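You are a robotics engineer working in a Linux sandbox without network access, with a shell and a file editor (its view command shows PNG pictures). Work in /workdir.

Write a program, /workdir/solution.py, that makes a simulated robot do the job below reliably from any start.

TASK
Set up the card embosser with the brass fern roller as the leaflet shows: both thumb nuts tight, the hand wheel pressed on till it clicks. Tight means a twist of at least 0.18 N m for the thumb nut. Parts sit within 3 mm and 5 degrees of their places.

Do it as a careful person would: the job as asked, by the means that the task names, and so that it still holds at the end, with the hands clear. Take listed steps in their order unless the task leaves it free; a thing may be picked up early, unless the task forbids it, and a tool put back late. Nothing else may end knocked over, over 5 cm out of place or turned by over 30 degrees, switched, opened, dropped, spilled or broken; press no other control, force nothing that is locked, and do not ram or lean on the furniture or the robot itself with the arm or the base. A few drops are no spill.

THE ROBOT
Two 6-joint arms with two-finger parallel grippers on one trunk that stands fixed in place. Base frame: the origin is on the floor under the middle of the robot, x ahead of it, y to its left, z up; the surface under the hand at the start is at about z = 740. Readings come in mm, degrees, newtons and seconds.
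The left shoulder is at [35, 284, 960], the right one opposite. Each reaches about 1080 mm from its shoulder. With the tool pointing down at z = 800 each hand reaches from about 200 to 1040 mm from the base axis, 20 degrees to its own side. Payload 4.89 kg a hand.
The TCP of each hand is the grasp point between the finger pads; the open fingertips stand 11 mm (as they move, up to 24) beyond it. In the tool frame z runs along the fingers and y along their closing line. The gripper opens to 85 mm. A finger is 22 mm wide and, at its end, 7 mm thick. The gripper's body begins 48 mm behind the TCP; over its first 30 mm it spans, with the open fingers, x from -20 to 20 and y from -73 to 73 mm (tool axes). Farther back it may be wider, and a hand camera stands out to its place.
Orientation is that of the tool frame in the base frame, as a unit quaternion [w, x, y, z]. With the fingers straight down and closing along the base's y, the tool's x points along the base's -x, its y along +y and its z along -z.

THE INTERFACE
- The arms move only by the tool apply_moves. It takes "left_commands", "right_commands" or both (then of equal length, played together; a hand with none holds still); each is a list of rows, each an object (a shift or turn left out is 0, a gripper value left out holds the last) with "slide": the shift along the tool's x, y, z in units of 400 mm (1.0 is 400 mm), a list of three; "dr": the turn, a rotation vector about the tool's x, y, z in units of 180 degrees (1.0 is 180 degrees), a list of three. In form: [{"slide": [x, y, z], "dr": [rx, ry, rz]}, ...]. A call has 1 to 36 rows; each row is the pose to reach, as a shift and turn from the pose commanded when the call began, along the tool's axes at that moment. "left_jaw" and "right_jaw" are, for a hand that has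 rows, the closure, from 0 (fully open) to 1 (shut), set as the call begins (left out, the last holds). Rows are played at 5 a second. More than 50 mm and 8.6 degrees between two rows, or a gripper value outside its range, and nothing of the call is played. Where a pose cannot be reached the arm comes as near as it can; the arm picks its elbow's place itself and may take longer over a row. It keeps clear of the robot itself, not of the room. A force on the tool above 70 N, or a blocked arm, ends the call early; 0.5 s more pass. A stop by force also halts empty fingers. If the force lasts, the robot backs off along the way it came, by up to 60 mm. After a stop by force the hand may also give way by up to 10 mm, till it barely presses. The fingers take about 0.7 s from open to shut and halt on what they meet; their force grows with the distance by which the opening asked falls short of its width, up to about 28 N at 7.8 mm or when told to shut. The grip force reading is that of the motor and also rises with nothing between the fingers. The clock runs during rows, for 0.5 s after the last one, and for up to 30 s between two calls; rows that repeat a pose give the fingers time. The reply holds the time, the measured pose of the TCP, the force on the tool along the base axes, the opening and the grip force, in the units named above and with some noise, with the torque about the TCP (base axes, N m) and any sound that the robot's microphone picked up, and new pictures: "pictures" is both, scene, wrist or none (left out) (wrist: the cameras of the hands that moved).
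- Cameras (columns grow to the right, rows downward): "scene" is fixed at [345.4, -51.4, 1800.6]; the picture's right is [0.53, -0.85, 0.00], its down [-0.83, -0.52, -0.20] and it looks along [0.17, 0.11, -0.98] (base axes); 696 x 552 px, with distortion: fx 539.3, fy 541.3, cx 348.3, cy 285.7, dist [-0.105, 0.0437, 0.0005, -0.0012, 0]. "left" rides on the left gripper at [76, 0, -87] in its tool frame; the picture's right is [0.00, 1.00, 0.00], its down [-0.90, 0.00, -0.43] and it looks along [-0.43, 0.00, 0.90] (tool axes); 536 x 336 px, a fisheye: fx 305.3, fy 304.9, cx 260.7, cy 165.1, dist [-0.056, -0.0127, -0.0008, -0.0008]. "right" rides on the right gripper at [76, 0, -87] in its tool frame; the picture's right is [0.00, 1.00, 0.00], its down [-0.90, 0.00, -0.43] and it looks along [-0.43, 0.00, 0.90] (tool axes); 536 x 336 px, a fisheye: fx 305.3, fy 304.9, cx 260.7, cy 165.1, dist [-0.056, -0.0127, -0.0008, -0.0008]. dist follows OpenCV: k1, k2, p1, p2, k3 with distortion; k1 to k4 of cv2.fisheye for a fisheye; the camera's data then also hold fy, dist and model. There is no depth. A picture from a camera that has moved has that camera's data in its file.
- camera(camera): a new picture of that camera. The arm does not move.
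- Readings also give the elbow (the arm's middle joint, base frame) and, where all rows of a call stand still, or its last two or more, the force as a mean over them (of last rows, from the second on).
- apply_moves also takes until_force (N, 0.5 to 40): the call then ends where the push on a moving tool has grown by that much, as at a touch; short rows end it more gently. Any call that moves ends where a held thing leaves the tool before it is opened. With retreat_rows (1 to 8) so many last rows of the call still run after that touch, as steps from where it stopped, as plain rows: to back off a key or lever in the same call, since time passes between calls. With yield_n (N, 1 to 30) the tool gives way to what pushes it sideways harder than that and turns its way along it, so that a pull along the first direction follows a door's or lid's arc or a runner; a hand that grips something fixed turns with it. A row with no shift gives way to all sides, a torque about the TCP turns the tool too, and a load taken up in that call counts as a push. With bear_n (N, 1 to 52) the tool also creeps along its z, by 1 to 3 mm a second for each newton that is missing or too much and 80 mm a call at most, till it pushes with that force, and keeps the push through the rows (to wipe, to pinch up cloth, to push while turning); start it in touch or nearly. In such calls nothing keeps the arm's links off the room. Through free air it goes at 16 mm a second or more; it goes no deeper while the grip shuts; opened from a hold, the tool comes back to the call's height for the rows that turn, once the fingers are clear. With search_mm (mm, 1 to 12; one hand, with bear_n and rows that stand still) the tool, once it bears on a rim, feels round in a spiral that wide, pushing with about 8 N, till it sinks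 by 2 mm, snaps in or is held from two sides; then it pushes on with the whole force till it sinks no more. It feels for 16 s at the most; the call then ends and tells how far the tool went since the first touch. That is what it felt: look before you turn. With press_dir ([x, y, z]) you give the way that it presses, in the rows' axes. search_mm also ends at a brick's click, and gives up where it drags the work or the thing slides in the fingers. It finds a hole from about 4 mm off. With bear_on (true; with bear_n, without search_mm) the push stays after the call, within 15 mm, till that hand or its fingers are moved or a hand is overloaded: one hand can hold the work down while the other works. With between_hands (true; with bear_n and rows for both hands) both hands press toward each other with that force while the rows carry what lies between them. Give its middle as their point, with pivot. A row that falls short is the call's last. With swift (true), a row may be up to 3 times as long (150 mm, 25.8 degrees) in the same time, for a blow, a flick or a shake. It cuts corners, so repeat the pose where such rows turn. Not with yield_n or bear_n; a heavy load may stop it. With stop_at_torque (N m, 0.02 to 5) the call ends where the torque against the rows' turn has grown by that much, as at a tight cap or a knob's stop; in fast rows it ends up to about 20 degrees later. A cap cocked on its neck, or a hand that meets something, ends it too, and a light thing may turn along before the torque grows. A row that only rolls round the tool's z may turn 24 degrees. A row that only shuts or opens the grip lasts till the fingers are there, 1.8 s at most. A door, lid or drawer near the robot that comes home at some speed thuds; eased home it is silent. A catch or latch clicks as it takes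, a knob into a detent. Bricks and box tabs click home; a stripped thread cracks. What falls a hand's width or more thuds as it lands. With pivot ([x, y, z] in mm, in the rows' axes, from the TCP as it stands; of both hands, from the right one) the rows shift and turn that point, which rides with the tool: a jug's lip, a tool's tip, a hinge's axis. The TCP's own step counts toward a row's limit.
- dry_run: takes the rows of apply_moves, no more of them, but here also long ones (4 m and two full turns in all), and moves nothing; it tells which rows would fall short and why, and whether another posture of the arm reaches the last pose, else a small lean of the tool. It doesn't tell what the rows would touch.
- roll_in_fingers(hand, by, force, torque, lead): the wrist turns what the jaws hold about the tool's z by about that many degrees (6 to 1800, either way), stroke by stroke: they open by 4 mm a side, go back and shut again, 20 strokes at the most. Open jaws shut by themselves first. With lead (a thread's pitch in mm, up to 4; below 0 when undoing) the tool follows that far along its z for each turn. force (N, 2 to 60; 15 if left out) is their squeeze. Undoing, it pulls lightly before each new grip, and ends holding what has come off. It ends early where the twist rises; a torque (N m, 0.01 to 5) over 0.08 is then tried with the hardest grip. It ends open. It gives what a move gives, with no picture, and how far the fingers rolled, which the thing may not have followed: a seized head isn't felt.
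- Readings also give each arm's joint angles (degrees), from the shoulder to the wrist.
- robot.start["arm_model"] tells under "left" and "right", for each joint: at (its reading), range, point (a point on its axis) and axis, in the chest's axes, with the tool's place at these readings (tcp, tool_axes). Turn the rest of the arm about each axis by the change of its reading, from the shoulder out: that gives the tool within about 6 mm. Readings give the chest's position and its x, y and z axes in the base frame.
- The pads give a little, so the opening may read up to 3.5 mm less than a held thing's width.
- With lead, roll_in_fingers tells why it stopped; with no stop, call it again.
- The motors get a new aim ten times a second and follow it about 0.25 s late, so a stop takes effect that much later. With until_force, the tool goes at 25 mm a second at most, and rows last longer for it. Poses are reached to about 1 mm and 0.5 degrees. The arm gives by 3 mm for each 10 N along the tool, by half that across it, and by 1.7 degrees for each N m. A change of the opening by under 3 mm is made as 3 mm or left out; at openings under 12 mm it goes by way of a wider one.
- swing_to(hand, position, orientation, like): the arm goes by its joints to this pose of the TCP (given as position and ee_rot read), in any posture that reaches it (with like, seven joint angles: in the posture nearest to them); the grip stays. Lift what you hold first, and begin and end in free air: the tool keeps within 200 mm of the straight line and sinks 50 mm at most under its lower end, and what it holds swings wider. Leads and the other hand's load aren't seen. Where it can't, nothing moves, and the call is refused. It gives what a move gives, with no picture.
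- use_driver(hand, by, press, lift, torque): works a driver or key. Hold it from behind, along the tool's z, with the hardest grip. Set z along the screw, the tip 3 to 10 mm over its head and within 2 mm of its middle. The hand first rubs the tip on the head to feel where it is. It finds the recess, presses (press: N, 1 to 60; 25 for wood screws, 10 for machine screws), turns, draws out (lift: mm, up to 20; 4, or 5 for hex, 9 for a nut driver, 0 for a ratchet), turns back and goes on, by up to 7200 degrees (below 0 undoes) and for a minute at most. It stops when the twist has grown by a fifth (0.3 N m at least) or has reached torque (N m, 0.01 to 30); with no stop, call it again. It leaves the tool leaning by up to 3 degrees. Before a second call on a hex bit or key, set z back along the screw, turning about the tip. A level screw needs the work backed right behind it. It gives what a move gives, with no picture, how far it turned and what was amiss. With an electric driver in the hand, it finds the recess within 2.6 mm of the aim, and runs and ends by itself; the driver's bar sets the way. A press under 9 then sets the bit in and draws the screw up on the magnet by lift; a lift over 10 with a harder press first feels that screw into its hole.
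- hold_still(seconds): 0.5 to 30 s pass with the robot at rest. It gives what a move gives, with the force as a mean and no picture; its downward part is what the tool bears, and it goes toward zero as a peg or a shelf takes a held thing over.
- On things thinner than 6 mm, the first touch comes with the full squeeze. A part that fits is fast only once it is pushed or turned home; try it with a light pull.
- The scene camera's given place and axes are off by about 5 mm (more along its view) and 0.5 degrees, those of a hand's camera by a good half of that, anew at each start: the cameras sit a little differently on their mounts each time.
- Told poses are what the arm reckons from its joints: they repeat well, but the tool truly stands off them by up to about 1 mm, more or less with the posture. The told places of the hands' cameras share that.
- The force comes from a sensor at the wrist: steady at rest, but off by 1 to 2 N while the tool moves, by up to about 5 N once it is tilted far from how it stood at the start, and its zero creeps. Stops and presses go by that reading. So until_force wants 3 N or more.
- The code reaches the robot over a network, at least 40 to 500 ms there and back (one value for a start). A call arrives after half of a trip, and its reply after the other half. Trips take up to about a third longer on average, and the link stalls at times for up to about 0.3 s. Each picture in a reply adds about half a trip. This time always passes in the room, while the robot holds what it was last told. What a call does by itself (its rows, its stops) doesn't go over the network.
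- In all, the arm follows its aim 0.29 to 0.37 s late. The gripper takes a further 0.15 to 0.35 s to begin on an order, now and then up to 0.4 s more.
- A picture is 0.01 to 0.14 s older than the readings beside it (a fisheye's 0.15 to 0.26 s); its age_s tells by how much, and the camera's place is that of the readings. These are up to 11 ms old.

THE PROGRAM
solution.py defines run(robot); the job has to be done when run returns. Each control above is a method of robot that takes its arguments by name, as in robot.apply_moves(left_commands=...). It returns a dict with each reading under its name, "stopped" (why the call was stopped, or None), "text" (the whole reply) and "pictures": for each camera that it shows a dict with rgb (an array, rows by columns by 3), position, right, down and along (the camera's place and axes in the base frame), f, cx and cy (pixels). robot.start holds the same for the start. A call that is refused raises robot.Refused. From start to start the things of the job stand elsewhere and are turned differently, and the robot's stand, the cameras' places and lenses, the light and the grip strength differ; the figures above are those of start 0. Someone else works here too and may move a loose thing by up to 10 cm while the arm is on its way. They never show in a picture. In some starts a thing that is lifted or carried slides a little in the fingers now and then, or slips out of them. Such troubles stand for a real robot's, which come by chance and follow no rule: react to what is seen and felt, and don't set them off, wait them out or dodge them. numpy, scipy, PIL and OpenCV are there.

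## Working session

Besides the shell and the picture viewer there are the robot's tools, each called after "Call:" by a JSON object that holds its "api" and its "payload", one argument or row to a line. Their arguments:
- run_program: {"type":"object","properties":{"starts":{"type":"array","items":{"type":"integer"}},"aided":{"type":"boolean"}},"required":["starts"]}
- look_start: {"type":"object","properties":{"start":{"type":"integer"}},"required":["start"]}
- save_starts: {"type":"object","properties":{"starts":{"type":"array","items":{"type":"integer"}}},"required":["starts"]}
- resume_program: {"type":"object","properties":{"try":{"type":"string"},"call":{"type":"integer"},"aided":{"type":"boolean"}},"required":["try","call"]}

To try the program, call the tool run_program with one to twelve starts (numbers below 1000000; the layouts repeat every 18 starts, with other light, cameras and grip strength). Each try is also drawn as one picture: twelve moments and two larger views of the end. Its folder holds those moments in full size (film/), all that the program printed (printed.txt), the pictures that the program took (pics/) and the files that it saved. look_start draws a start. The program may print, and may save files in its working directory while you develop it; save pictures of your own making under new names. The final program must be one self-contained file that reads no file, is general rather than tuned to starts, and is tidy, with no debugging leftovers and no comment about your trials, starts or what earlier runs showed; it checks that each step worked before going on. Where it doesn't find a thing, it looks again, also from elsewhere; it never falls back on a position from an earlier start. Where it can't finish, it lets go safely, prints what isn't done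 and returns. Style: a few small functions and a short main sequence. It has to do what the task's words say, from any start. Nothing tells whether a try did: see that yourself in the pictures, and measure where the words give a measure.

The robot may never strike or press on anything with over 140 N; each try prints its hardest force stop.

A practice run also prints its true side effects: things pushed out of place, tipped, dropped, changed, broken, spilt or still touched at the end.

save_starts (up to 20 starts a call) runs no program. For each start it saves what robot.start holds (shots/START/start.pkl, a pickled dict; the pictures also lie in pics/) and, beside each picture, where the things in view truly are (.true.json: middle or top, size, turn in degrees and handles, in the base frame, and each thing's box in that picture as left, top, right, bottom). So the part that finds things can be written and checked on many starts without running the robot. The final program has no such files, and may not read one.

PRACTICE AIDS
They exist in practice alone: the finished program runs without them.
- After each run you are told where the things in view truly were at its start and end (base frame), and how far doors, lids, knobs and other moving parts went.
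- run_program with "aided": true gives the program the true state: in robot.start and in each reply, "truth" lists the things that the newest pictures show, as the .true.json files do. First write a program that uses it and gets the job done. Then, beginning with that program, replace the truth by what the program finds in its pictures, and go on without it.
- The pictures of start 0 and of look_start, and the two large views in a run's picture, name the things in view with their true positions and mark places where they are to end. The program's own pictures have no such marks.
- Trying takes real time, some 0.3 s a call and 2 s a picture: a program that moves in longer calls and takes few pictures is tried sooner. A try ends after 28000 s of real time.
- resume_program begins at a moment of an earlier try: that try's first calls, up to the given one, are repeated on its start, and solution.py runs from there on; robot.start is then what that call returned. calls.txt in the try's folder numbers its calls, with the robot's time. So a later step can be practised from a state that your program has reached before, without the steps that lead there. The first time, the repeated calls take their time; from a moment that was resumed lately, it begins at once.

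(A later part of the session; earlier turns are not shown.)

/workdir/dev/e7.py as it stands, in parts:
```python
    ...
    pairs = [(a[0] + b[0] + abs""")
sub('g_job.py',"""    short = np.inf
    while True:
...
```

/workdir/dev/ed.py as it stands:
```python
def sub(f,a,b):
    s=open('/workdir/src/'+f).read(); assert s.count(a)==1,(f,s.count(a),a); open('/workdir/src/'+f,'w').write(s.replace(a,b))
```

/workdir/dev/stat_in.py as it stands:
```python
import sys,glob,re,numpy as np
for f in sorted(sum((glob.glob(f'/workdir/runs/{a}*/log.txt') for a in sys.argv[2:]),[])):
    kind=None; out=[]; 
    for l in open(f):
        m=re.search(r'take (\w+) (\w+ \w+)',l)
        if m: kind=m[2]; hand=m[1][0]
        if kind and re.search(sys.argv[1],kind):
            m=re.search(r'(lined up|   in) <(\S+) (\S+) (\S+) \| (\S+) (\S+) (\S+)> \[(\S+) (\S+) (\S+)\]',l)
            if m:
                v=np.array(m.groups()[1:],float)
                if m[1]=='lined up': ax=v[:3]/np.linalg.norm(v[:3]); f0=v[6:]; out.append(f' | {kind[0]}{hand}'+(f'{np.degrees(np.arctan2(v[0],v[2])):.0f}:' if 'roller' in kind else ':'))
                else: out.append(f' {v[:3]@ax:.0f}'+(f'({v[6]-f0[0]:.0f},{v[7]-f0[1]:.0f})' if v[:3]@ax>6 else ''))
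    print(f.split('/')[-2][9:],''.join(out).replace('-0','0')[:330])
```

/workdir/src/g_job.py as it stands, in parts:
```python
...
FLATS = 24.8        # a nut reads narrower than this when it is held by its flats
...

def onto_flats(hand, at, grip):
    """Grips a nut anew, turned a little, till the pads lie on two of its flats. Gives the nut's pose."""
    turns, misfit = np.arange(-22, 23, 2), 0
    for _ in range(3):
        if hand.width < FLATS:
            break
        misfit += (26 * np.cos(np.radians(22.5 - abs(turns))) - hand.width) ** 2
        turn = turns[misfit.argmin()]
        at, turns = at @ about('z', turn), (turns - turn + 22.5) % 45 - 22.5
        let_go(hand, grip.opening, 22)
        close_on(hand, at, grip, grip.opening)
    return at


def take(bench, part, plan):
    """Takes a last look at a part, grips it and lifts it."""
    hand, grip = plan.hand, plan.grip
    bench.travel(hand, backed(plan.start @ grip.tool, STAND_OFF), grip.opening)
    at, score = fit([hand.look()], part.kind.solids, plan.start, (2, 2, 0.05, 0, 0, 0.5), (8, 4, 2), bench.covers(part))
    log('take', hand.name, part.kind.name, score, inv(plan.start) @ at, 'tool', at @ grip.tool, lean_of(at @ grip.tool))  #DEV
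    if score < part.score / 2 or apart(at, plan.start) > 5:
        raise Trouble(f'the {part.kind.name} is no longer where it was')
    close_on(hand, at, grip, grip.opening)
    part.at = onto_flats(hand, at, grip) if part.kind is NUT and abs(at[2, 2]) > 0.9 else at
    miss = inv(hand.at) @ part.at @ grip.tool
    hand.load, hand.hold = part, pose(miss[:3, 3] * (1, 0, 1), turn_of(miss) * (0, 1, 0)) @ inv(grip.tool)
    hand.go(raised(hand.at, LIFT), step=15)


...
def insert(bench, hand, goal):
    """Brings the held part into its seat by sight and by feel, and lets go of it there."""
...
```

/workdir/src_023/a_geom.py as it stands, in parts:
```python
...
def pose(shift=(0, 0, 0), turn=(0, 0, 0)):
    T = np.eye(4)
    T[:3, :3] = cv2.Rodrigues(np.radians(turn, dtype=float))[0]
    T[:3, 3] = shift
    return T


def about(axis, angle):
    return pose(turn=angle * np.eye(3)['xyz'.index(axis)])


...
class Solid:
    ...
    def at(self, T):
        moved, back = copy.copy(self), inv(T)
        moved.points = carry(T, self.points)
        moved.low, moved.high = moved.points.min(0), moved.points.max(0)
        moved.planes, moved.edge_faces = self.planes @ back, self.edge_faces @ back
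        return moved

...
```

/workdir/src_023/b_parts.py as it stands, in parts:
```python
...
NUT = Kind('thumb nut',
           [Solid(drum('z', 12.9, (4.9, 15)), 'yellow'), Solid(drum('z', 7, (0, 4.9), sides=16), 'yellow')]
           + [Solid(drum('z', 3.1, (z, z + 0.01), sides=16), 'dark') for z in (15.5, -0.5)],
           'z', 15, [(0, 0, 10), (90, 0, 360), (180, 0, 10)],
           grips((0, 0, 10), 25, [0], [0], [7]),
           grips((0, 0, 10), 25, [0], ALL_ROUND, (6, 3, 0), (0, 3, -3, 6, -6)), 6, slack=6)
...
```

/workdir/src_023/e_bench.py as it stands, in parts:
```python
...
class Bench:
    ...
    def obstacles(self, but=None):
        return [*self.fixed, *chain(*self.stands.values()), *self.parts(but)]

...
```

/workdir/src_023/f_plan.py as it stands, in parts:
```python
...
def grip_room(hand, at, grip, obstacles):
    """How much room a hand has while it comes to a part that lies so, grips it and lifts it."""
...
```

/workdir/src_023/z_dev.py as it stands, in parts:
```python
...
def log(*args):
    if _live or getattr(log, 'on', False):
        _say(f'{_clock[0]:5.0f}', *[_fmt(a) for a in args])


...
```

Call:
{"api": "run_program", "payload": {
  "starts": [108,109,110,111,112,113,114,115,116,118,119,124]
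}}

```text
start 108: the program ran to its end; ended at 882 s after 306 calls; force stops 0; side effects: none; picture: runs/026_start108/film.png
truly, at the start (base frame, mm): rubber roller middle [578.0, 313.0, 772.0], turned 31.0 degrees; fern roller middle [635.0, 357.0, 772.0], turned 31.0 degrees; pressure block middle [580.0, -271.0, 752.0], turned -101.0 degrees; pressure block middle [823.0, -256.0, 752.0], turned 67.0 degrees; bridge plate middle [568.0, 70.0, 755.0], turned 99.0 degrees; thumb nut middle [667.0, -181.0, 747.0], turned 134.0 degrees; thumb nut middle [562.0, -161.0, 747.0], turned 81.0 degrees; hand wheel middle [833.0, -182.0, 772.0], turned -142.0 degrees; roller cradle middle [636.0, 357.0, 757.0], turned -59.0 degrees; ribbed roller middle [697.0, 394.0, 772.0], turned 31.0 degrees
truly, at the end (base frame, mm): rubber roller middle [685.0, 67.0, 784.0], turned 0.0 degrees; fern roller middle [685.0, 75.0, 820.0], turned 0.0 degrees; pressure block middle [685.0, 20.0, 842.0], turned -90.0 degrees; pressure block middle [685.0, 130.0, 842.0], turned 90.0 degrees; bridge plate middle [684.0, 75.0, 870.0], turned 90.0 degrees; thumb nut middle [705.0, 130.0, 870.0], turned -52.0 degrees; thumb nut middle [665.0, 20.0, 870.0], turned -144.0 degrees; hand wheel middle [685.0, -2.0, 784.0], turned -180.0 degrees; yellow t-shirt middle [583.0, -646.0, 762.0], its own corners (two of the hem, then the upper outer ends) [[564.0, -698.0, 743.0], [582.0, -639.0, 742.0], [650.0, -667.0, 741.0], [471.0, -596.0, 741.0]], the middle of its top edge [591.0, -589.0, 742.0], 22% lying open; roller cradle middle [636.0, 357.0, 757.0], turned -59.0 degrees; gift tray middle [555.0, 670.0, 760.0], turned -90.0 degrees; ribbed roller middle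 [697.0, 394.0, 772.0], turned 31.0 degrees
875 The embosser is set up.

start 109: the program ran to its end; ended at 763 s after 298 calls; force stops 0; side effects: none; picture: runs/026_start109/film.png
truly, at the start (base frame, mm): rubber roller middle [593.0, 364.0, 772.0], turned 5.0 degrees; fern roller middle [664.0, 378.0, 772.0], turned 5.0 degrees; pressure block middle [598.0, 72.0, 752.0], turned -75.0 degrees; pressure block middle [768.0, -104.0, 752.0], turned 53.0 degrees; bridge plate middle [674.0, -153.0, 755.0], turned 82.0 degrees; thumb nut middle [610.0, -22.0, 747.0], turned 121.0 degrees; thumb nut middle [604.0, -324.0, 747.0], turned -116.0 degrees; hand wheel middle [846.0, -271.0, 772.0], turned 141.0 degrees; ribbed roller middle [736.0, 384.0, 772.0], turned 5.0 degrees; roller cradle middle [665.0, 378.0, 757.0], turned -85.0 degrees; chock block middle [845.0, -270.0, 746.0], turned -129.0 degrees; embosser leaflet middle [908.0, 65.0, 873.0], turned -89.0 degrees
truly, at the end (base frame, mm): rubber roller middle [735.0, 67.0, 784.0], turned 0.0 degrees; fern roller middle [735.0, 75.0, 820.0], turned 0.0 degrees; pressure block middle [735.0, 20.0, 842.0], turned 90.0 degrees; bridge plate middle [735.0, 75.0, 870.0], turned 90.0 degrees; thumb nut middle [755.0, 130.0, 870.0], turned -110.0 degrees; thumb nut middle [715.0, 20.0, 870.0], turned -27.0 degrees; hand wheel middle [735.0, -2.0, 784.0], turned 0.0 degrees; yellow t-shirt middle [633.0, -646.0, 762.0], its own corners (two of the hem, then the upper outer ends) [[614.0, -698.0, 743.0], [632.0, -639.0, 742.0], [700.0, -667.0, 741.0], [521.0, -596.0, 741.0]], the middle of its top edge [641.0, -589.0, 742.0], 22% lying open; roller cradle middle [665.0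, 378.0, 757.0], turned -85.0 degrees; gift tray middle [605.0, 670.0, 760.0], turned -90.0 degrees; ribbed roller middle [736.0, 384.0, 772.0], turned 5.0 degrees
756 The embosser is set up.

start 110: the program ran to its end; ended at 796 s after 295 calls; force stops 0; side effects: none; picture: runs/026_start110/film.png
truly, at the start (base frame, mm): rubber roller middle [687.0, 367.0, 772.0], turned 6.0 degrees; fern roller middle [758.0, 383.0, 772.0], turned 6.0 degrees; pressure block middle [684.0, 10.0, 752.0], turned -73.0 degrees; pressure block middle [697.0, -180.0, 752.0], turned -99.0 degrees; bridge plate middle [746.0, -367.0, 755.0], turned -169.0 degrees; thumb nut middle [835.0, -263.0, 747.0], turned -141.0 degrees; thumb nut middle [816.0, -42.0, 747.0], turned -48.0 degrees; hand wheel middle [964.0, -249.0, 772.0], turned -169.0 degrees; roller cradle middle [758.0, 383.0, 757.0], turned -84.0 degrees; ribbed roller middle [829.0, 391.0, 772.0], turned 6.0 degrees; embosser leaflet middle [954.0, 68.0, 873.0], turned -89.0 degrees
truly, at the end (base frame, mm): rubber roller middle [785.0, 67.0, 784.0], turned 0.0 degrees; fern roller middle [785.0, 76.0, 820.0], turned 0.0 degrees; pressure block middle [785.0, 20.0, 842.0], turned -90.0 degrees; bridge plate middle [785.0, 74.0, 870.0], turned -90.0 degrees; thumb nut middle [765.0, 20.0, 870.0], turned -68.0 degrees; thumb nut middle [805.0, 130.0, 870.0], turned 156.0 degrees; hand wheel middle [785.0, -2.0, 784.0], turned -180.0 degrees; yellow t-shirt middle [683.0, -646.0, 762.0], its own corners (two of the hem, then the upper outer ends) [[664.0, -698.0, 743.0], [682.0, -639.0, 742.0], [750.0, -667.0, 741.0], [571.0, -596.0, 741.0]], the middle of its top edge [691.0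, -589.0, 742.0], 22% lying open; gift tray middle [655.0, 670.0, 760.0], turned -90.0 degrees
790 The embosser is set up.

start 111: the program ran to its end; ended at 869 s after 352 calls; force stops 0; side effects: none; picture: runs/026_start111/film.png
truly, at the start (base frame, mm): rubber roller middle [690.0, 469.0, 772.0], turned 2.0 degrees; fern roller middle [761.0, 480.0, 772.0], turned 2.0 degrees; pressure block middle [1030.0, -129.0, 752.0], turned 71.0 degrees; pressure block middle [853.0, -165.0, 752.0], turned 0.0 degrees; bridge plate middle [738.0, -35.0, 755.0], turned 27.0 degrees; thumb nut middle [1054.0, -214.0, 747.0], turned -124.0 degrees; thumb nut middle [714.0, 135.0, 747.0], turned -175.0 degrees; hand wheel middle [919.0, -242.0, 772.0], turned -152.0 degrees
truly, at the end (base frame, mm): rubber roller middle [835.0, 117.0, 784.0], turned 0.0 degrees; fern roller middle [835.0, 126.0, 820.0], turned 0.0 degrees; pressure block middle [835.0, 70.0, 842.0], turned 90.0 degrees; bridge plate middle [834.0, 125.0, 870.0], turned -90.0 degrees; thumb nut middle [815.0, 70.0, 870.0], turned 15.0 degrees; thumb nut middle [855.0, 180.0, 870.0], turned -68.0 degrees; hand wheel middle [835.0, 48.0, 784.0], turned -180.0 degrees; yellow t-shirt middle [733.0, -596.0, 762.0], its own corners (two of the hem, then the upper outer ends) [[714.0, -648.0, 743.0], [732.0, -589.0, 742.0], [800.0, -617.0, 741.0], [621.0, -546.0, 741.0]], the middle of its top edge [741.0, -539.0, 742.0], 22% lying open; roller cradle middle [761.0, 480.0, 757.0], turned -88.0 degrees
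863 The embosser is set up.

start 112: the program ran to its end; ended at 832 s after 339 calls; force stops 0; side effects: none; picture: runs/026_start112/film.png
truly, at the start (base frame, mm): rubber roller middle [678.0, 262.0, 772.0], turned -23.0 degrees; fern roller middle [748.0, 243.0, 772.0], turned -23.0 degrees; pressure block middle [713.0, -301.0, 752.0], turned -124.0 degrees; pressure block middle [688.0, -107.0, 752.0], turned 60.0 degrees; bridge plate middle [858.0, -359.0, 755.0], turned 64.0 degrees; thumb nut middle [627.0, -79.0, 747.0], turned 111.0 degrees; thumb nut middle [1015.0, -283.0, 747.0], turned -95.0 degrees; hand wheel middle [963.0, -350.0, 772.0], turned -175.0 degrees; roller cradle middle [748.0, 242.0, 757.0], turned -113.0 degrees; ribbed roller middle [814.0, 215.0, 772.0], turned -23.0 degrees; yellow t-shirt middle [683.0, -746.0, 762.0], its own corners (two of the hem, then the upper outer ends) [[664.0, -798.0, 743.0], [682.0, -739.0, 742.0], [750.0, -767.0, 741.0], [571.0, -696.0, 741.0]], the middle of its top edge [691.0, -689.0, 742.0], 22% lying open
truly, at the end (base frame, mm): rubber roller middle [785.0, -33.0, 784.0], turned 0.0 degrees; fern roller middle [785.0, -25.0, 820.0], turned 0.0 degrees; bridge plate middle [785.0, -25.0, 870.0], turned 90.0 degrees; thumb nut middle [805.0, 30.0, 870.0], turned -114.0 degrees; thumb nut middle [765.0, -80.0, 870.0], turned -23.0 degrees; hand wheel middle [785.0, -102.0, 784.0], turned -180.0 degrees; gift tray middle [655.0, 570.0, 760.0], turned -90.0 degrees
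208 Trying again: the pressure block is no longer where it was.
827 The embosser is set up.

start 113: the program ran to its end; ended at 1236 s after 299 calls; force stops 0; side effects: none; picture: runs/026_start113/film.png
truly, at the start (base frame, mm): rubber roller middle [735.0, 183.0, 772.0], turned 30.0 degrees; fern roller middle [793.0, 226.0, 772.0], turned 30.0 degrees; pressure block middle [703.0, -423.0, 752.0], turned 111.0 degrees; pressure block middle [784.0, -272.0, 752.0], turned 140.0 degrees; bridge plate middle [875.0, -359.0, 755.0], turned -83.0 degrees; thumb nut middle [900.0, -59.0, 747.0], turned -7.0 degrees; thumb nut middle [700.0, -173.0, 747.0], turned -54.0 degrees; hand wheel middle [1052.0, -341.0, 772.0], turned 176.0 degrees; roller cradle middle [794.0, 227.0, 757.0], turned -60.0 degrees
truly, at the end (base frame, mm): rubber roller middle [835.0, -84.0, 784.0], turned 0.0 degrees; fern roller middle [835.0, -75.0, 820.0], turned 0.0 degrees; pressure block middle [835.0, -130.0, 842.0], turned 90.0 degrees; pressure block middle [835.0, -20.0, 842.0], turned 90.0 degrees; bridge plate middle [835.0, -75.0, 870.0], turned 90.0 degrees; thumb nut middle [899.0, -65.0, 747.0], turned -10.0 degrees; thumb nut middle [700.0, -173.0, 747.0], turned -54.0 degrees; hand wheel middle [1052.0, -341.0, 772.0], turned 176.0 degrees; gift tray middle [705.0, 520.0, 760.0], turned -90.0 degrees
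108 Trying again: the fingers did not close on the part.
157 Trying again: the fingers did not close on the part.
207 Trying again: the fingers did not close on the part.
262 Trying again: the fingers did not close on the part.
315 Trying again: the fingers did not close on the part.
357 Trying again: the fingers did not close on the part.
401 Trying again: the fingers did not close on the part.
444 Trying again: the fingers did not close on the part.
493 Trying again: the fingers did not close on the part.
535 Trying again: the fingers did not close on the part.
678 Trying again: the fingers did not close on the part.
834 Trying again: no hand can take the thumb nut where it lies.
874 Trying again: no hand can take the thumb nut where it lies.
915 Trying again: no hand can take the thumb nut where it lies.
956 Trying again: no hand can take the thumb nut where it lies.
997 Trying again: no hand can take the thumb nut where it lies.
1038 Trying again: no hand can take the thumb nut where it lies.
1079 Trying again: no hand can take the thumb nut where it lies.
1120 Trying again: no hand can take the thumb nut where it lies.
1160 Trying again: no hand can take the thumb nut where it lies.
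1201 Trying again: no hand can take the thumb nut where it lies.
1201 Stopped: the thumb nut could not be fitted. Not fitted: thumb nut, thumb nut, hand wheel

start 114: the program ran to its end; ended at 850 s after 363 calls; force stops 0; side effects: none; picture: runs/026_start114/film.png
truly, at the start (base frame, mm): rubber roller middle [766.0, 432.0, 772.0], turned 5.0 degrees; fern roller middle [837.0, 447.0, 772.0], turned 5.0 degrees; pressure block middle [799.0, -269.0, 752.0], turned 29.0 degrees; pressure block middle [1052.0, -126.0, 752.0], turned -174.0 degrees; bridge plate middle [734.0, -66.0, 755.0], turned -129.0 degrees; thumb nut middle [775.0, 213.0, 747.0], turned 82.0 degrees; thumb nut middle [866.0, -208.0, 747.0], turned -52.0 degrees; hand wheel middle [900.0, -116.0, 772.0], turned 167.0 degrees
truly, at the end (base frame, mm): rubber roller middle [835.0, 117.0, 784.0], turned 0.0 degrees; fern roller middle [835.0, 125.0, 820.0], turned 0.0 degrees; pressure block middle [835.0, 70.0, 842.0], turned 90.0 degrees; pressure block middle [835.0, 180.0, 842.0], turned -90.0 degrees; bridge plate middle [835.0, 125.0, 870.0], turned 90.0 degrees; thumb nut middle [855.0, 180.0, 870.0], turned -73.0 degrees; thumb nut middle [815.0, 70.0, 870.0], turned 157.0 degrees; hand wheel middle [835.0, 48.0, 784.0], turned -180.0 degrees; yellow t-shirt middle [733.0, -596.0, 762.0], its own corners (two of the hem, then the upper outer ends) [[714.0, -648.0, 743.0], [732.0, -589.0, 742.0], [800.0, -617.0, 741.0], [621.0, -546.0, 741.0]], the middle of its top edge [741.0, -539.0, 742.0], 22% lying open
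845 The embosser is set up.

start 115: the program ran to its end; ended at 762 s after 325 calls; force stops 0; side effects: none; picture: runs/026_start115/film.png
truly, at the start (base frame, mm): rubber roller middle [546.0, 323.0, 772.0], turned -7.0 degrees; fern roller middle [619.0, 322.0, 772.0], turned -7.0 degrees; pressure block middle [617.0, -410.0, 752.0], turned -92.0 degrees; pressure block middle [709.0, -179.0, 752.0], turned 44.0 degrees; bridge plate middle [893.0, -405.0, 755.0], turned -174.0 degrees; thumb nut middle [781.0, -370.0, 747.0], turned -39.0 degrees; thumb nut middle [661.0, -277.0, 747.0], turned -147.0 degrees; hand wheel middle [939.0, -231.0, 772.0], turned 178.0 degrees; ribbed roller middle [690.0, 314.0, 772.0], turned -7.0 degrees; roller cradle middle [620.0, 322.0, 757.0], turned -97.0 degrees; embosser leaflet middle [867.0, 28.0, 873.0], turned -92.0 degrees
truly, at the end (base frame, mm): rubber roller middle [685.0, -33.0, 784.0], turned 0.0 degrees; fern roller middle [685.0, -25.0, 820.0], turned 0.0 degrees; pressure block middle [685.0, -80.0, 842.0], turned -90.0 degrees; bridge plate middle [685.0, -26.0, 870.0], turned -90.0 degrees; thumb nut middle [665.0, -80.0, 870.0], turned 66.0 degrees; thumb nut middle [705.0, 30.0, 870.0], turned -75.0 degrees; hand wheel middle [685.0, -102.0, 784.0], turned 180.0 degrees; gift tray middle [555.0, 570.0, 760.0], turned -90.0 degrees; roller cradle middle [619.0, 322.0, 757.0], turned -97.0 degrees; ribbed roller middle [690.0, 314.0, 772.0], turned -7.0 degrees; yellow t-shirt middle [583.0, -746.0, 762.0], its own corners (two of the hem, then the upper outer ends) [[564.0, -798.0, 743.0], [582.0, -739.0, 742.0], [650.0, -767.0, 741.0], [471.0, -696.0, 741.0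]], the middle of its top edge [591.0, -689.0, 742.0], 22% lying open
191 Trying again: the pressure block is no longer where it was.
756 The embosser is set up.

start 116: the program ran to its end; ended at 771 s after 330 calls; force stops 0; side effects: none; picture: runs/026_start116/film.png
truly, at the start (base frame, mm): rubber roller middle [733.0, 333.0, 772.0], turned -2.0 degrees; fern roller middle [805.0, 340.0, 772.0], turned -2.0 degrees; pressure block middle [682.0, -117.0, 752.0], turned -172.0 degrees; pressure block middle [764.0, -328.0, 752.0], turned 9.0 degrees; bridge plate middle [771.0, -218.0, 755.0], turned -98.0 degrees; thumb nut middle [955.0, -424.0, 747.0], turned -139.0 degrees; thumb nut middle [871.0, -368.0, 747.0], turned -11.0 degrees; hand wheel middle [1029.0, -285.0, 772.0], turned -168.0 degrees
truly, at the end (base frame, mm): rubber roller middle [785.0, -33.0, 784.0], turned 0.0 degrees; fern roller middle [785.0, -25.0, 820.0], turned 0.0 degrees; bridge plate middle [785.0, -25.0, 870.0], turned -90.0 degrees; thumb nut middle [765.0, -80.0, 870.0], turned -25.0 degrees; thumb nut middle [805.0, 30.0, 870.0], turned 110.0 degrees; hand wheel middle [785.0, -102.0, 784.0], turned -180.0 degrees; gift tray middle [655.0, 570.0, 760.0], turned -90.0 degrees
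534 Trying again: the thumb nut slipped out of the fingers.
765 The embosser is set up.

start 118: the program ran to its end; ended at 814 s after 320 calls; force stops 0; side effects: none; picture: runs/026_start118/film.png
truly, at the start (base frame, mm): rubber roller middle [704.0, 424.0, 772.0], turned -1.0 degrees; fern roller middle [776.0, 432.0, 772.0], turned -1.0 degrees; pressure block middle [572.0, 323.0, 752.0], turned 75.0 degrees; pressure block middle [535.0, -280.0, 752.0], turned 120.0 degrees; bridge plate middle [678.0, -150.0, 755.0], turned -128.0 degrees; thumb nut middle [834.0, -227.0, 747.0], turned 59.0 degrees; thumb nut middle [584.0, 136.0, 747.0], turned -106.0 degrees; hand wheel middle [844.0, -131.0, 772.0], turned -176.0 degrees; roller cradle middle [777.0, 432.0, 757.0], turned -91.0 degrees; gift tray middle [555.0, 720.0, 760.0], turned -90.0 degrees; ribbed roller middle [848.0, 431.0, 772.0], turned -1.0 degrees
truly, at the end (base frame, mm): rubber roller middle [685.0, 117.0, 784.0], turned 0.0 degrees; fern roller middle [685.0, 125.0, 820.0], turned 0.0 degrees; pressure block middle [685.0, 180.0, 842.0], turned 90.0 degrees; pressure block middle [685.0, 70.0, 842.0], turned 90.0 degrees; bridge plate middle [686.0, 125.0, 870.0], turned -90.0 degrees; thumb nut middle [665.0, 70.0, 870.0], turned -144.0 degrees; thumb nut middle [705.0, 180.0, 870.0], turned 21.0 degrees; hand wheel middle [685.0, 48.0, 784.0], turned -180.0 degrees; yellow t-shirt middle [583.0, -596.0, 762.0], its own corners (two of the hem, then the upper outer ends) [[564.0, -648.0, 743.0], [582.0, -589.0, 742.0], [650.0, -617.0, 741.0], [471.0, -546.0, 741.0]], the middle of its top edge [591.0, -539.0, 742.0], 22% lying open; gift tray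 middle [555.0, 720.0, 760.0], turned -90.0 degrees
544 Trying again: the thumb nut is no longer where it was.
807 The embosser is set up.

start 119: the program ran to its end; ended at 829 s after 318 calls; force stops 0; side effects: none; picture: runs/026_start119/film.png
truly, at the start (base frame, mm): rubber roller middle [706.0, 290.0, 772.0], turned 4.0 degrees; fern roller middle [777.0, 303.0, 772.0], turned 4.0 degrees; pressure block middle [796.0, 120.0, 752.0], turned 165.0 degrees; pressure block middle [854.0, -399.0, 752.0], turned 78.0 degrees; bridge plate middle [691.0, -299.0, 755.0], turned 70.0 degrees; thumb nut middle [797.0, -172.0, 747.0], turned 2.0 degrees; thumb nut middle [806.0, -330.0, 747.0], turned -115.0 degrees; hand wheel middle [917.0, -294.0, 772.0], turned -151.0 degrees
truly, at the end (base frame, mm): rubber roller middle [835.0, -33.0, 784.0], turned 0.0 degrees; fern roller middle [835.0, -25.0, 820.0], turned 0.0 degrees; bridge plate middle [835.0, -25.0, 870.0], turned 90.0 degrees; thumb nut middle [855.0, 30.0, 870.0], turned 155.0 degrees; thumb nut middle [815.0, -80.0, 870.0], turned -23.0 degrees; hand wheel middle [835.0, -102.0, 784.0], turned 0.0 degrees; gift tray middle [705.0, 570.0, 760.0], turned -90.0 degrees
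823 The embosser is set up.

start 124: the program ran to its end; ended at 759 s after 317 calls; force stops 0; side effects: none; picture: runs/026_start124/film.png
truly, at the start (base frame, mm): rubber roller middle [777.0, 378.0, 772.0], turned -5.0 degrees; fern roller middle [850.0, 380.0, 772.0], turned -5.0 degrees; pressure block middle [739.0, -259.0, 752.0], turned -80.0 degrees; pressure block middle [817.0, -168.0, 752.0], turned 112.0 degrees; bridge plate middle [903.0, -310.0, 755.0], turned 92.0 degrees; thumb nut middle [783.0, -372.0, 747.0], turned 60.0 degrees; thumb nut middle [711.0, -40.0, 747.0], turned -44.0 degrees; hand wheel middle [1024.0, -285.0, 772.0], turned -148.0 degrees; roller cradle middle [850.0, 380.0, 757.0], turned -95.0 degrees; ribbed roller middle [921.0, 373.0, 772.0], turned -5.0 degrees; embosser leaflet middle [998.0, 56.0, 873.0], turned -87.0 degrees
truly, at the end (base frame, mm): rubber roller middle [835.0, 17.0, 784.0], turned 0.0 degrees; fern roller middle [835.0, 25.0, 820.0], turned 0.0 degrees; pressure block middle [835.0, 80.0, 842.0], turned 90.0 degrees; bridge plate middle [835.0, 25.0, 870.0], turned -90.0 degrees; thumb nut middle [815.0, -30.0, 870.0], turned 155.0 degrees; thumb nut middle [855.0, 80.0, 870.0], turned 70.0 degrees; hand wheel middle [835.0, -52.0, 784.0], turned -180.0 degrees; gift tray middle [705.0, 620.0, 760.0], turned -90.0 degrees
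754 The embosser is set up.
```

```bash
cd /workdir && head -75 runs/026_start113/log.txt | cut -c1-250
```

```text
    7 frame 0.72 <831.5 -77.6 740.0 | 0.0 0.0 -0.3>
   18 leaflet 0.60 <926.9 -61.9 740.0 | 0.0 0.0 -0.0> (0.56, 0.59, 0.60, 0.60)
   [k001_calibrate]    32 calibrated left 4 0.69 <834.6 -75.2 740.0 | 0.0 0.0 -0.1> <1.3 -28.0 -108.2 | -0.1 0.1 0.1>
   [k002_calibrate]    55 calibrated right 5 0.66 <835.3 -75.6 740.0 | 0.0 0.0 0.1> <-0.4 -30.2 -111.6 | -0.2 0.3 -0.1>
   55 leaflet 0.65 <931.2 -60.1 740.0 | 0.0 0.0 0.1> (0.62, 0.64, 0.65, 0.65)
   55 survey ((bridge plate, 0.99, <874.7 -359.8 740.0 | 0.0 0.0 6.7>), (hand wheel, 0.91, <1052.8 -340.6 772.0 | 0.0 0.0 0.1>), (thumb nut, 0.91, <699.6 -174.3 740.5 | 0.0 0.0 1.4>), (pressure block, 0.79, <702.9 -423.4 739.8 | 0.0 0.0 20.5>), (pres
   55 survey ((bridge plate, 0.99, <874.7 -359.8 740.0 | 0.0 0.0 6.7>), (thumb nut, 0.93, <699.7 -172.7 740.5 | 0.0 0.0 6.2>), (rubber roller, 0.92, <730.2 190.0 772.0 | 0.0 0.0 30.3>), (hand wheel, 0.91, <1052.8 -340.6 772.0 | 0.0 0.0 0.1>), (pressu
   62 survey ((bridge plate, 0.99, <874.7 -359.8 740.0 | 0.0 0.0 6.7>), (thumb nut, 0.95, <899.3 -59.9 740.5 | 0.0 0.0 -4.4>), (thumb nut, 0.93, <699.7 -172.7 740.5 | 0.0 0.0 6.2>), (rubber roller, 0.92, <730.2 190.0 772.0 | 0.0 0.0 30.3>), (hand whe
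   62 part pressure block 0.83 <783.7 -272.0 739.8 | 0.0 0.0 47.6> [783.66 -271.98 753.05]
   62 part pressure block 0.83 <703.6 -422.7 739.8 | 0.0 0.0 19.5> [703.56 -422.73 753.05]
   62 part hand wheel 0.91 <1052.8 -340.6 772.0 | 0.0 0.0 0.1> [1052.81 -343.33 772.00]
   62 part thumb nut 0.95 <899.3 -59.9 740.5 | 0.0 0.0 -4.4> [899.26 -59.88 747.95]
   62 part thumb nut 0.93 <699.7 -172.7 740.5 | 0.0 0.0 6.2> [699.70 -172.67 747.95]
   62 part fern roller 0.77 <792.2 226.0 772.0 | 0.0 0.0 29.8> [792.21 226.00 772.00]
   62 part bridge plate 0.99 <874.7 -359.8 740.0 | 0.0 0.0 6.7> [874.66 -359.78 747.95]
   62 part rubber roller 0.92 <730.2 190.0 772.0 | 0.0 0.0 30.3> [730.24 190.02 772.00]
   77 recognise thumb nut <899.3 -59.9 740.5 | 0.0 0.0 -4.4> ((0.89, <900.0 -60.4 740.5 | 0.0 0.0 -15.7>))
   [k003_inspect]    [k004_take]    97 take right thumb nut 0.88 <-0.2 0.2 -0.0 | 0.0 0.0 -0.0> tool <899.7 -60.2 768.8 | 1.1 180.0 0.0> 0.00
  102   gripped <0.7 0.1 0.1 | 0.2 0.1 0.1> 25.50 31.00 [-0.10 0.20 0.40]
  106    stopped: stopped in row 7 (right hand): the force on the tool changed by as much as was asked; the commanded  
  108 !! Trying again: the fingers did not close on the part.
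  116 recognise thumb nut <900.0 -60.4 740.5 | 0.0 0.0 -15.7> ((0.84, <900.0 -60.4 740.5 | 0.0 0.0 -39.9>))
   [k005_inspect]    [k006_take]   146 take right thumb nut 0.88 <-0.2 -0.1 -0.0 | 0.0 0.0 -0.0> tool <903.5 -60.9 770.3 | 3.0 173.1 -2.5> 7.05
  151   gripped <0.5 -0.5 -0.5 | -0.0 -0.0 -0.1> 25.80 30.90 [0.20 0.00 0.40]
  155    stopped: stopped in row 7 (right hand): the force on the tool changed by as much as was asked; the commanded  
  157 !! Trying again: the fingers did not close on the part.
  165 recognise thumb nut <900.0 -60.4 740.5 | 0.0 0.0 -39.9> ((0.93, <899.8 -61.7 740.5 | 0.0 0.0 4.3>))
   [k007_inspect]    [k008_take]   197 take right thumb nut 0.90 <-0.1 -0.3 0.0 | 0.0 0.0 -0.0> tool <903.5 -62.4 770.3 | 4.1 173.1 -2.6> 7.05
  201   gripped <0.2 -0.4 -0.4 | 0.2 -0.0 0.3> 25.80 30.40 [0.10 0.00 0.90]
  206    stopped: stopped in row 7 (right hand): the force on the tool changed by as much as was asked; the commanded  
  207 !! Trying again: the fingers did not close on the part.
  219 recognise thumb nut <899.8 -61.7 740.5 | 0.0 0.0 4.3> ((0.95, <899.8 -63.4 740.5 | 0.0 0.0 8.8>))
   [k009_inspect]    [k010_take]   251 take right thumb nut 0.83 <-0.7 0.1 0.0 | 0.0 0.0 -0.0> tool <899.1 -63.4 768.8 | 1.3 -180.0 0.0> 0.00
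  256   gripped <-1.0 0.2 0.3 | 0.2 0.1 0.1> 25.50 30.90 [0.00 0.50 0.80]
  260    stopped: stopped in row 7 (right hand): the force on the tool changed by as much as was asked; the commanded  
  262 !! Trying again: the fingers did not close on the part.
  270 recognise thumb nut <899.8 -63.4 740.5 | 0.0 0.0 8.8> ((0.92, <899.7 -63.4 740.5 | 0.0 0.0 5.9>))
   [k011_inspect]    [k012_take]   304 take right thumb nut 0.85 <-0.2 -0.3 -0.0 | 0.0 0.0 -0.0> tool <899.6 -63.7 768.8 | 3.4 180.0 0.0> 0.00
  309   gripped <-0.1 0.2 -0.3 | -0.0 -0.2 -0.2> 25.50 30.90 [0.30 0.30 0.60]
  313    stopped: stopped in row 7 (right hand): the force on the tool changed by as much as was asked; the commanded  
  315 !! Trying again: the fingers did not close on the part.
  324 recognise thumb nut <899.7 -63.4 740.5 | 0.0 0.0 5.9> ((0.92, <899.4 -63.2 740.5 | 0.0 0.0 -16.1>))
   [k013_inspect]    [k014_take]   346 take right thumb nut 0.90 <-0.2 -0.1 -0.0 | 0.0 0.0 0.0> tool <899.2 -63.3 768.8 | 1.8 180.0 0.0> 0.00
  351   gripped <-0.4 -0.3 -0.1 | 0.2 -0.5 0.0> 25.50 31.20 [0.40 -0.30 0.70]
  355    stopped: stopped in row 7 (right hand): the force on the tool changed by as much as was asked; the commanded  
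  357 !! Trying again: the fingers did not close on the part.
  369 recognise thumb nut <899.4 -63.2 740.5 | 0.0 0.0 -16.1> ((0.85, <899.5 -63.9 740.5 | 0.0 0.0 -16.7>))
   [k015_inspect]    [k016_take]   390 take right thumb nut 0.88 <-0.4 -0.1 -0.0 | 0.0 0.0 0.0> tool <899.1 -64.0 768.8 | 2.6 180.0 0.0> 0.00
  395   gripped <0.2 -0.5 -0.2 | 0.0 0.3 0.1> 25.50 30.80 [-0.20 0.00 0.20]
  399    stopped: stopped in row 7 (right hand): the force on the tool changed by as much as was asked; the commanded  
  401 !! Trying again: the fingers did not close on the part.
  410 recognise thumb nut <899.5 -63.9 740.5 | 0.0 0.0 -16.7> ((0.88, <899.2 -64.5 740.5 | 0.0 0.0 -13.2>))
   [k017_inspect]    [k018_take]   433 take right thumb nut 0.84 <-0.2 -0.3 0.0 | 0.0 0.0 0.0> tool <899.1 -64.8 768.8 | 2.9 -180.0 0.0> 0.00
  437   gripped <-0.1 -0.6 -0.1 | 0.1 0.0 -0.1> 25.10 31.30 [0.00 -0.20 0.10]
  442    stopped: stopped in row 7 (right hand): the force on the tool changed by as much as was asked; the commanded  
  444 !! Trying again: the fingers did not close on the part.
  452 recognise thumb nut <899.2 -64.5 740.5 | 0.0 0.0 -13.2> ((0.91, <899.1 -65.7 740.5 | 0.0 0.0 -14.3>))
   [k019_inspect]    [k020_take]   476 take right thumb nut 0.88 <0.2 0.2 -0.0 | 0.0 0.0 0.0> tool <902.3 -65.5 768.8 | 1.1 -180.0 0.0> 0.00
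  480   gripped <0.2 -0.3 -0.0 | -0.0 0.3 0.4> 25.50 30.70 [0.00 -0.50 0.00]
  486   gripped <-0.4 0.2 -0.2 | -0.1 -0.2 -0.2> 25.80 30.90 [0.10 0.20 0.20]
  491    stopped: stopped in row 8 (right hand): the force on the tool changed by as much as was asked; the commanded  
  493 !! Trying again: the fingers did not close on the part.
  503 recognise thumb nut <899.1 -65.7 740.5 | 0.0 0.0 -14.3> ((0.85, <899.0 -65.5 740.5 | 0.0 0.0 -18.9>))
   [k021_inspect]    [k022_take]   524 take right thumb nut 0.90 <0.2 0.1 -0.0 | 0.0 0.0 -0.0> tool <902.3 -65.6 768.8 | 6.1 179.9 0.0> 0.00
  528   gripped <0.4 -0.3 -0.3 | -0.3 0.1 0.3> 25.80 30.40 [-0.40 -0.10 0.30]
  533    stopped: stopped in row 8 (right hand): the force on the tool changed by as much as was asked; the commanded  
  535 !! Trying again: the fingers did not close on the part.
  550 recognise rubber roller <730.2 190.0 772.0 | 0.0 0.0 30.3> ((0.82, <730.7 189.9 772.0 | 0.0 0.0 30.0>))
   [k023_inspect]   550 in seat? 285.61 29.88 <-104.1 265.7 -12.0 | 0.0 0.0 29.9>
   [k024_take]   556 take left rubber roller 0.84 <-0.1 0.3 0.0 | 0.0 0.0 -0.1> tool <730.5 190.1 786.3 | 90.1 155.8 0.0> 0.00
  561   gripped <0.2 0.6 0.3 | -0.3 0.0 0.0> 35.70 30.70 [0.10 0.10 0.20]
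   [k025_hold]   566   hold 0.59 <0.3 -0.1 -1.0 | 0.0 0.0 0.0> 0.62 <0.6 -0.1 -1.4 | 0.0 1.2 0.0>
   [k026_line_up]   566   frame here 0.72 <0.5 0.4 0.0 | 0.0 0.0 0.0>
  570   lined up <28.9 0.3 78.2 | 0.6 -0.2 -0.2> [-0.70 -0.20 -2.30]
  572    stopped: stopped in row 7 (left hand): the force on the tool changed by as much as was asked; the commanded p 
```

```bash
cd /workdir && for r in runs/*_start{59,77}; do echo == $r; grep -m6 -A4 "take .* thumb nut" $r/log.txt 2>/dev/null | head -12 | cut -c1-220; done
```

```text
== runs/018_start59
== runs/019_start59
== runs/021_start77
   [k003_inspect]    [k004_take]   121 take right thumb nut 0.89 <1.4 -0.2 0.0 | 0.0 0.0 -0.0> tool <900.3 -60.1 768.7 | 0.9 -180.0 0.0> 0.00
  127   gripped <-0.1 -0.1 -0.4 | -0.2 -0.2 -0.0> 25.50 24.60 [-0.10 0.00 0.30]
  132    stopped: stopped in row 7 (right hand): the force on the tool changed by as much as was asked; the commanded  
  135 !! Trying again: the fingers did not close on the part.
  147 recognise thumb nut <898.9 -60.1 740.4 | 0.0 0.0 8.6> ((0.88, <899.2 -60.5 740.3 | 0.0 0.0 -15.7>))
   [k005_inspect]    [k006_take]   168 take right thumb nut 0.88 <1.0 -0.1 -0.0 | 0.0 0.0 0.0> tool <900.2 -60.6 771.6 | 1.1 180.0 0.0> 0.00
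  173   gripped <0.6 -0.2 -0.4 | 0.0 0.3 -0.3> 25.50 24.60 [-0.10 -0.10 -0.10]
  180   gripped <0.2 0.0 -0.6 | 0.1 0.0 0.2> 24.00 25.30 [-0.20 1.00 2.10]
   [k007_hold]   188   hold 1.00 <-1.0 -0.3 1.0 | 0.0 0.0 0.0> 0.97 <-1.5 -0.4 1.5 | 0.0 -2.5 0.0>
  192    stopped: stopped in row 5 (right hand): the force on the tool changed by as much as was asked; the commanded  
--
   [k064_take]   724 take right thumb nut 0.91 <0.3 -0.2 -0.0 | 0.0 0.0 -0.0> tool <704.0 -56.0 768.0 | 23.7 -178.4 0.0> 0.00
== runs/022_start77
```

```bash
cd /workdir && python3 - <<'EOF'
import sys; sys.path.insert(0,'dev')
from ed import sub
sub('g_job.py', '''def onto_flats(hand, at, grip):
    """Grips a nut anew, turned a little, till the pads lie on two of its flats. Gives the nut's pose."""
    turns, misfit = np.arange(-22, 23, 2), 0
    for _ in range(3):
        if hand.width < FLATS:
            break
        misfit += (26 * np.cos(np.radians(22.5 - abs(turns))) - hand.width) ** 2
        turn = turns[misfit.argmin()]
''', '''def onto_flats(hand, at, grip, obstacles):
    """Grips a nut anew, turned a little where there is room, till the pads lie on two of its flats. Gives its pose."""
    turns, misfit = np.arange(-22, 23, 2), 0
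    for _ in range(3):
        misfit += (26 * np.cos(np.radians(22.5 - abs(turns))) - hand.width) ** 2
        turn = turns[misfit.argmin()]
        if hand.width < FLATS or grip_room(hand, at @ about('z', turn), grip, obstacles) < 3:
            break
''')
sub('g_job.py', "part.at = onto_flats(hand, at, grip) if part.kind is NUT and abs(at[2, 2]) > 0.9 else at",
 "part.at = onto_flats(hand, at, grip, bench.obstacles(part)) if grip in NUT.fitting else at")
EOF
cat > dev/rev.sh <<'EOF'
#!/bin/bash
# rev.sh run : short review of a batch
cd /workdir
for d in runs/$1_start*; do echo "== $d  takes: $(grep -c ' take ' $d/log.txt)  setdowns: $(grep -c 'set down' $d/log.txt) pulled: $(grep pulled $d/log.txt | awk '{printf "%s ", $3}') strokes: $(grep -c ' stroke ' $d/log.txt) snap: $(grep 'press.*snap' $d/log.txt | awk '{printf "%s ", $3}') other sounds: $(grep stopped $d/log.txt | grep -oE '(thud|crack|click)[a-z ]*' | tr '\n' ' ')"
awk '/twist/{a=b; b=$3; w=$5; t=1; next} t{printf "   twist %s %s (%s);", a, b, w; t=0; a=""; b=""} END{print ""}' $d/log.txt
done
python3 dev/stat_in.py roller $1; python3 dev/stat_in.py 'block|bridge' $1; python3 dev/stat_in.py 'nut|wheel' $1
EOF
chmod +x dev/rev.sh; dev/rev.sh 026
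```

```text
== runs/026_start108  takes: 8  setdowns: 0 pulled: 0.00 0.00  strokes: 12 snap: 22  other sounds: 
   twist 0.27 0.33 (25.20);   twist 0.31 0.33 (23.90);
== runs/026_start109  takes: 8  setdowns: 0 pulled: 0.00 0.00  strokes: 12 snap: 22  other sounds: 
   twist 0.20 0.27 (24.80);   twist 0.30 0.39 (24.40);
== runs/026_start110  takes: 8  setdowns: 0 pulled: 0.00 0.00  strokes: 12 snap: 22  other sounds: 
   twist 0.31 0.30 (25.10);   twist 0.24 0.41 (24.50);
== runs/026_start111  takes: 11  setdowns: 3 pulled: 0.00 0.00  strokes: 12 snap: 22  other sounds: 
   twist 0.33 0.35 (24.40);   twist 0.32 0.40 (24.40);
== runs/026_start112  takes: 10  setdowns: 1 pulled: 0.10 0.00  strokes: 13 snap: 18  other sounds: 
   twist 0.30 0.32 (24.00);   twist 0.27 0.39 (24.00);
== runs/026_start113  takes: 26  setdowns: 0 pulled:  strokes: 0 snap:  other sounds: 

== runs/026_start114  takes: 11  setdowns: 3 pulled: 0.00 0.10  strokes: 12 snap: 22  other sounds: 
   twist 0.29 0.38 (24.30);   twist 0.23 0.29 (24.90);
== runs/026_start115  takes: 10  setdowns: 1 pulled: 0.00 0.10  strokes: 12 snap: 22  other sounds: 
   twist 0.35 0.51 (24.00);   twist 0.28 0.36 (24.00);
== runs/026_start116  takes: 10  setdowns: 0 pulled: 0.00 0.00  strokes: 12 snap: 22  other sounds: 
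   twist 0.29 0.39 (24.00);   twist 0.32 0.30 (24.00);
== runs/026_start118  takes: 9  setdowns: 0 pulled: 0.00 0.00  strokes: 12 snap: 22  other sounds: 
   twist 0.28 0.40 (24.00);   twist 0.32 0.36 (24.00);
== runs/026_start119  takes: 9  setdowns: 1 pulled: 0.00 0.00  strokes: 13 snap: 22  other sounds: 
   twist 0.31 0.36 (24.00);   twist 0.28 0.35 (24.00);
== runs/026_start124  takes: 9  setdowns: 1 pulled: 0.00 0.00  strokes: 13 snap: 22  other sounds: 
   twist 0.25 0.35 (24.30);   twist 0.35 0.32 (24.30);
108  | rl0: 1 | fl0: 1
109  | rl0: 0 | fl1: 0
110  | rl0: 1 | fl0: 1
111  | rl0: 70(0,0) 70(0,0) | rl0: 9(0,0) 1 | fl0: 1
112  | rl0: 74(0,0) 74(-1,1) | rl0: 1 | fl1: 1
113  | rl20: 67(0,0) 1 | fl20: 0
114  | rl0: 1 | fl-1: 0
115  | rl0: 0 | fl0: 1
116  | rl0: 71(0,0) 68(0,0) 1 | fl0: 1 | fr0: -1
118  | rl0: 1 | fl0: 3 2
119  | rl10: 1 | fl9: 1
124  | rl0: 73(1,1) 73(0,0) | rl0: 70(-2,0) 62(-2,1) 4 1 | fl0: 1
108  | pr: -1 | pr: 2 | bl: 0
109  | pl: 0 | pr: 0 | br: 0
110  | pl: 0 | pr: 0 | br: 0
111  | pl: 20(0,0) 2 | pl: 0 | bl: 0
112  | pl: 1 | pr: 0 | br: 0
113  | pr: 0 | pr: 0 | br: 0
114  | pl: -1 | pr: 0 | bl: 0
115  | pr: 0 | pr: 1 | br: 0
116  | pr: 0 | pr: 3 3 | br: 2
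118  | pl: 0 | pr: 3 3 | br: 2 1
119  | pl: 0 | pr: -1 | br: 0
124  | pr: -1 | pr: 2 2 | br: 1
108  | tr: 5 | tr: 5 | hr: 1
109  | tl: 4 | tr: 4 | hr: 1
110  | tl: 5 | tr: 4 | hr: 2
111  | tl: 4 | tl: 5 | hr: 2
112  | tl: 5 | tr: 5 | hr: 1
113 
114  | tl: 5 | tl: 5 | hr: 1
115  | tr: 4 | tr: 4 | hr: 0
116  | tr: 4 | tr: 4 | hr: 1
118  | tl: 5 | tr: 5 | hr: 12(0,-1) 1
119  | tl: 4 | tr: 4 | hr: 12(-1,-1) 1
124  | tl: 5 | tr: 4 | hr: 2
```

```bash
cd /workdir && grep -B12 -A14 "take right fern" runs/026_start116/log.txt | cut -c1-230; grep -A14 -B8 "slipped" runs/026_start116/log.txt | cut -c1-230
```

```text
  118 recognise rubber roller <785.6 -24.5 785.1 | 0.1 -0.1 -0.2> ((0.60, <784.8 -25.0 783.3 | -0.6 -0.9 -0.1>))
   [k007_inspect]   118 in seat? 0.69 0.62 <-0.1 0.0 -0.7 | -0.6 -0.9 -0.1>
  132 recognise fern roller <804.4 339.1 772.0 | 0.0 0.0 -2.3> ((0.52, <804.4 339.7 772.0 | 0.0 0.0 -2.2>))
   [k008_inspect]   132 in seat? 368.38 2.18 <19.5 364.7 -48.0 | 0.0 0.0 -2.2>
   [k009_take]   138 take left fern roller 0.55 <0.4 0.1 0.0 | 0.0 0.0 0.1> tool <804.8 339.8 786.3 | 129.5 125.0 -0.0> 0.00
  143   gripped <-0.4 0.0 -0.1 | -0.2 0.0 0.0> 35.50 27.00 [-0.20 0.00 0.60]
   [k010_hold]   148   hold 0.54 <0.1 0.3 -0.9 | 0.0 0.0 0.0> 0.55 <0.3 0.3 -1.4 | 0.0 0.5 -0.0>
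   [k011_line_up]   148   frame here 0.95 <0.3 0.2 0.0 | 0.0 0.0 -0.0>
  150   lined up <0.1 -0.1 48.0 | -0.2 -0.2 -0.1> [0.40 -0.40 -3.30]
  153   in <0.2 -0.5 0.8 | -0.1 -0.2 0.0> [-0.90 0.20 2.30]
  172 recognise fern roller <785.7 -25.2 820.8 | -0.1 -0.2 -0.2> ((0.36, <787.4 -24.7 817.0 | 2.3 -0.7 2.3>))
   [k012_inspect]   172 in seat? 3.89 3.27 <2.5 0.4 -3.0 | 2.3 -0.7 2.3>
   [k013_take]   178 take right fern roller 0.48 <-1.5 0.9 -0.0 | -0.0 -0.1 -1.6> tool <785.7 -24.4 831.3 | -126.5 125.0 1.7> 2.43
  183   gripped <-0.2 0.7 -0.3 | 0.0 -0.1 -0.2> 35.80 26.90 [-0.50 -1.20 -0.20]
   [k014_hold]   186   hold 0.39 <0.7 -0.1 -1.2 | 0.0 0.0 0.0> 0.48 <1.3 0.1 -2.5 | -0.0 1.3 -0.0>
   [k015_line_up]   186   frame here 0.47 <-0.0 -0.2 0.0 | 0.0 0.0 -0.0>
  188   lined up <0.2 0.1 48.0 | -0.2 0.1 -0.2> [0.50 -0.60 -3.80]
  191    stopped: stopped in row 14 (right hand): the force on the tool changed by as much as was asked; the commanded 
  191   in <0.2 0.8 -0.6 | 0.4 0.2 -0.2> [0.30 -0.40 -2.30]
  203 recognise fern roller <785.1 -24.4 819.4 | 0.4 0.2 -0.2> ((0.49, <785.7 -25.3 819.5 | 0.1 4.8 -0.4>))
   [k016_inspect]   203 in seat? 0.93 0.37 <0.8 -0.2 -0.5 | 0.1 4.8 -0.4>
  211 recognise pressure block <682.4 -116.2 739.8 | 0.0 0.0 -82.2> ((0.92, <682.2 -116.8 739.8 | 0.0 0.0 -82.2>))
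   [k017_inspect]   211 in seat? 200.59 0.00 <-102.7 -146.8 -90.2 | 0.0 0.0 -82.2>
   [k018_take]   216 take right pressure block 0.93 <0.3 -0.1 0.0 | 0.0 0.0 0.1> tool <682.3 -116.5 775.3 | 135.7 -118.3 -0.0> 0.00
  220   gripped <0.5 0.6 -0.3 | 0.1 0.1 -0.3> 21.10 27.00 [0.50 -0.40 0.50]
   [k019_hold]   228   hold 0.75 <0.7 0.3 -0.5 | 0.0 0.0 0.0> 0.73 <0.6 0.3 -0.3 | 0.0 0.9 0.0>
   [k020_line_up]   228   frame here 0.77 <-0.1 -0.1 0.0 | 0.0 0.0 -0.0>
  502 recognise thumb nut <804.8 30.2 867.0 | 1.1 0.6 -4.2> ((0.90, <804.9 29.9 862.7 | -0.6 0.4 -3.6>))
   [k037_inspect]   502 in seat? 0.23 0.75 <-0.1 -0.1 0.2 | -0.6 0.4 -3.6>
  516 recognise thumb nut <953.6 -424.6 740.5 | 0.0 0.0 -7.7> ((0.95, <954.9 -424.6 740.5 | 0.0 0.0 31.3>))
   [k038_inspect]   516 in seat? 411.95 0.00 <189.9 -344.6 -122.0 | 0.0 0.0 31.3>
   [k039_take]   519 take right thumb nut 0.87 <0.0 0.2 -0.0 | 0.0 0.0 -0.0> tool <955.0 -424.4 767.8 | 21.4 178.7 0.0> 0.00
  524   gripped <-0.5 -0.1 -0.2 | 0.1 0.1 -0.1> 25.60 26.50 [0.10 -0.50 0.20]
  530   gripped <0.1 0.0 0.6 | 0.0 0.0 -0.1> 24.00 26.50 [0.10 -0.10 0.20]
  534    stopped: stopped in row 7 (right hand): the held thing left the tool; the commanded pose is now the measured  
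  534 !! Trying again: the thumb nut slipped out of the fingers.
  545 recognise thumb nut <889.7 -305.6 742.6 | -0.1 -0.5 24.3> ((0.95, <913.5 -348.9 740.5 | 0.0 0.0 -21.2>))
   [k040_inspect]   554 recognise thumb nut <913.5 -348.9 740.5 | 0.0 0.0 -21.2> ((0.96, <913.0 -348.8 740.5 | 0.0 0.0 31.0>))
   [k041_inspect]   554 in seat? 330.19 0.00 <148.1 -268.7 -122.0 | 0.0 0.0 31.0>
   [k042_take]   558 take right thumb nut 0.90 <0.1 0.2 -0.0 | 0.0 0.0 -0.0> tool <913.1 -348.6 767.8 | 1.5 -180.0 0.0> 0.00
  563   gripped <-0.3 0.2 -0.6 | -0.3 0.5 -0.2> 24.00 27.20 [-0.20 -0.10 0.20]
   [k043_hold]   569   hold 0.97 <-0.9 0.1 0.7 | 0.0 0.0 0.0> 0.92 <-1.8 0.2 1.8 | -0.0 -2.4 -0.0>
   [k044_line_up]   569   frame here 0.73 <0.2 0.1 0.0 | 0.0 0.0 -0.0>
  570   lined up <0.0 0.0 8.0 | 0.0 0.2 -0.1> [-0.40 -0.10 -0.40]
  571    stopped: stopped in row 3 (right hand): the force on the tool changed by as much as was asked; the commanded  
  571   in <-0.1 0.4 4.5 | 0.2 0.2 -0.1> [-0.80 -0.10 1.50]
  580   pulled 0.00 [-1.40 -2.90 -4.20] <-0.6 0.4 4.0 | 0.1 0.2 136.1>
  592 recognise thumb nut <765.1 -80.7 866.5 | 0.1 -0.3 -104.0> ((0.93, <765.0 -80.2 866.9 | -0.1 -0.9 8.1>))
   [k045_inspect]   592 in seat? 0.46 0.91 <0.0 -0.2 4.4 | -0.1 -0.9 8.1>
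  604   gripped <-0.3 0.0 0.1 | 0.2 -0.1 0.3> 24.00 26.80 [-1.60 -1.70 0.90]
```

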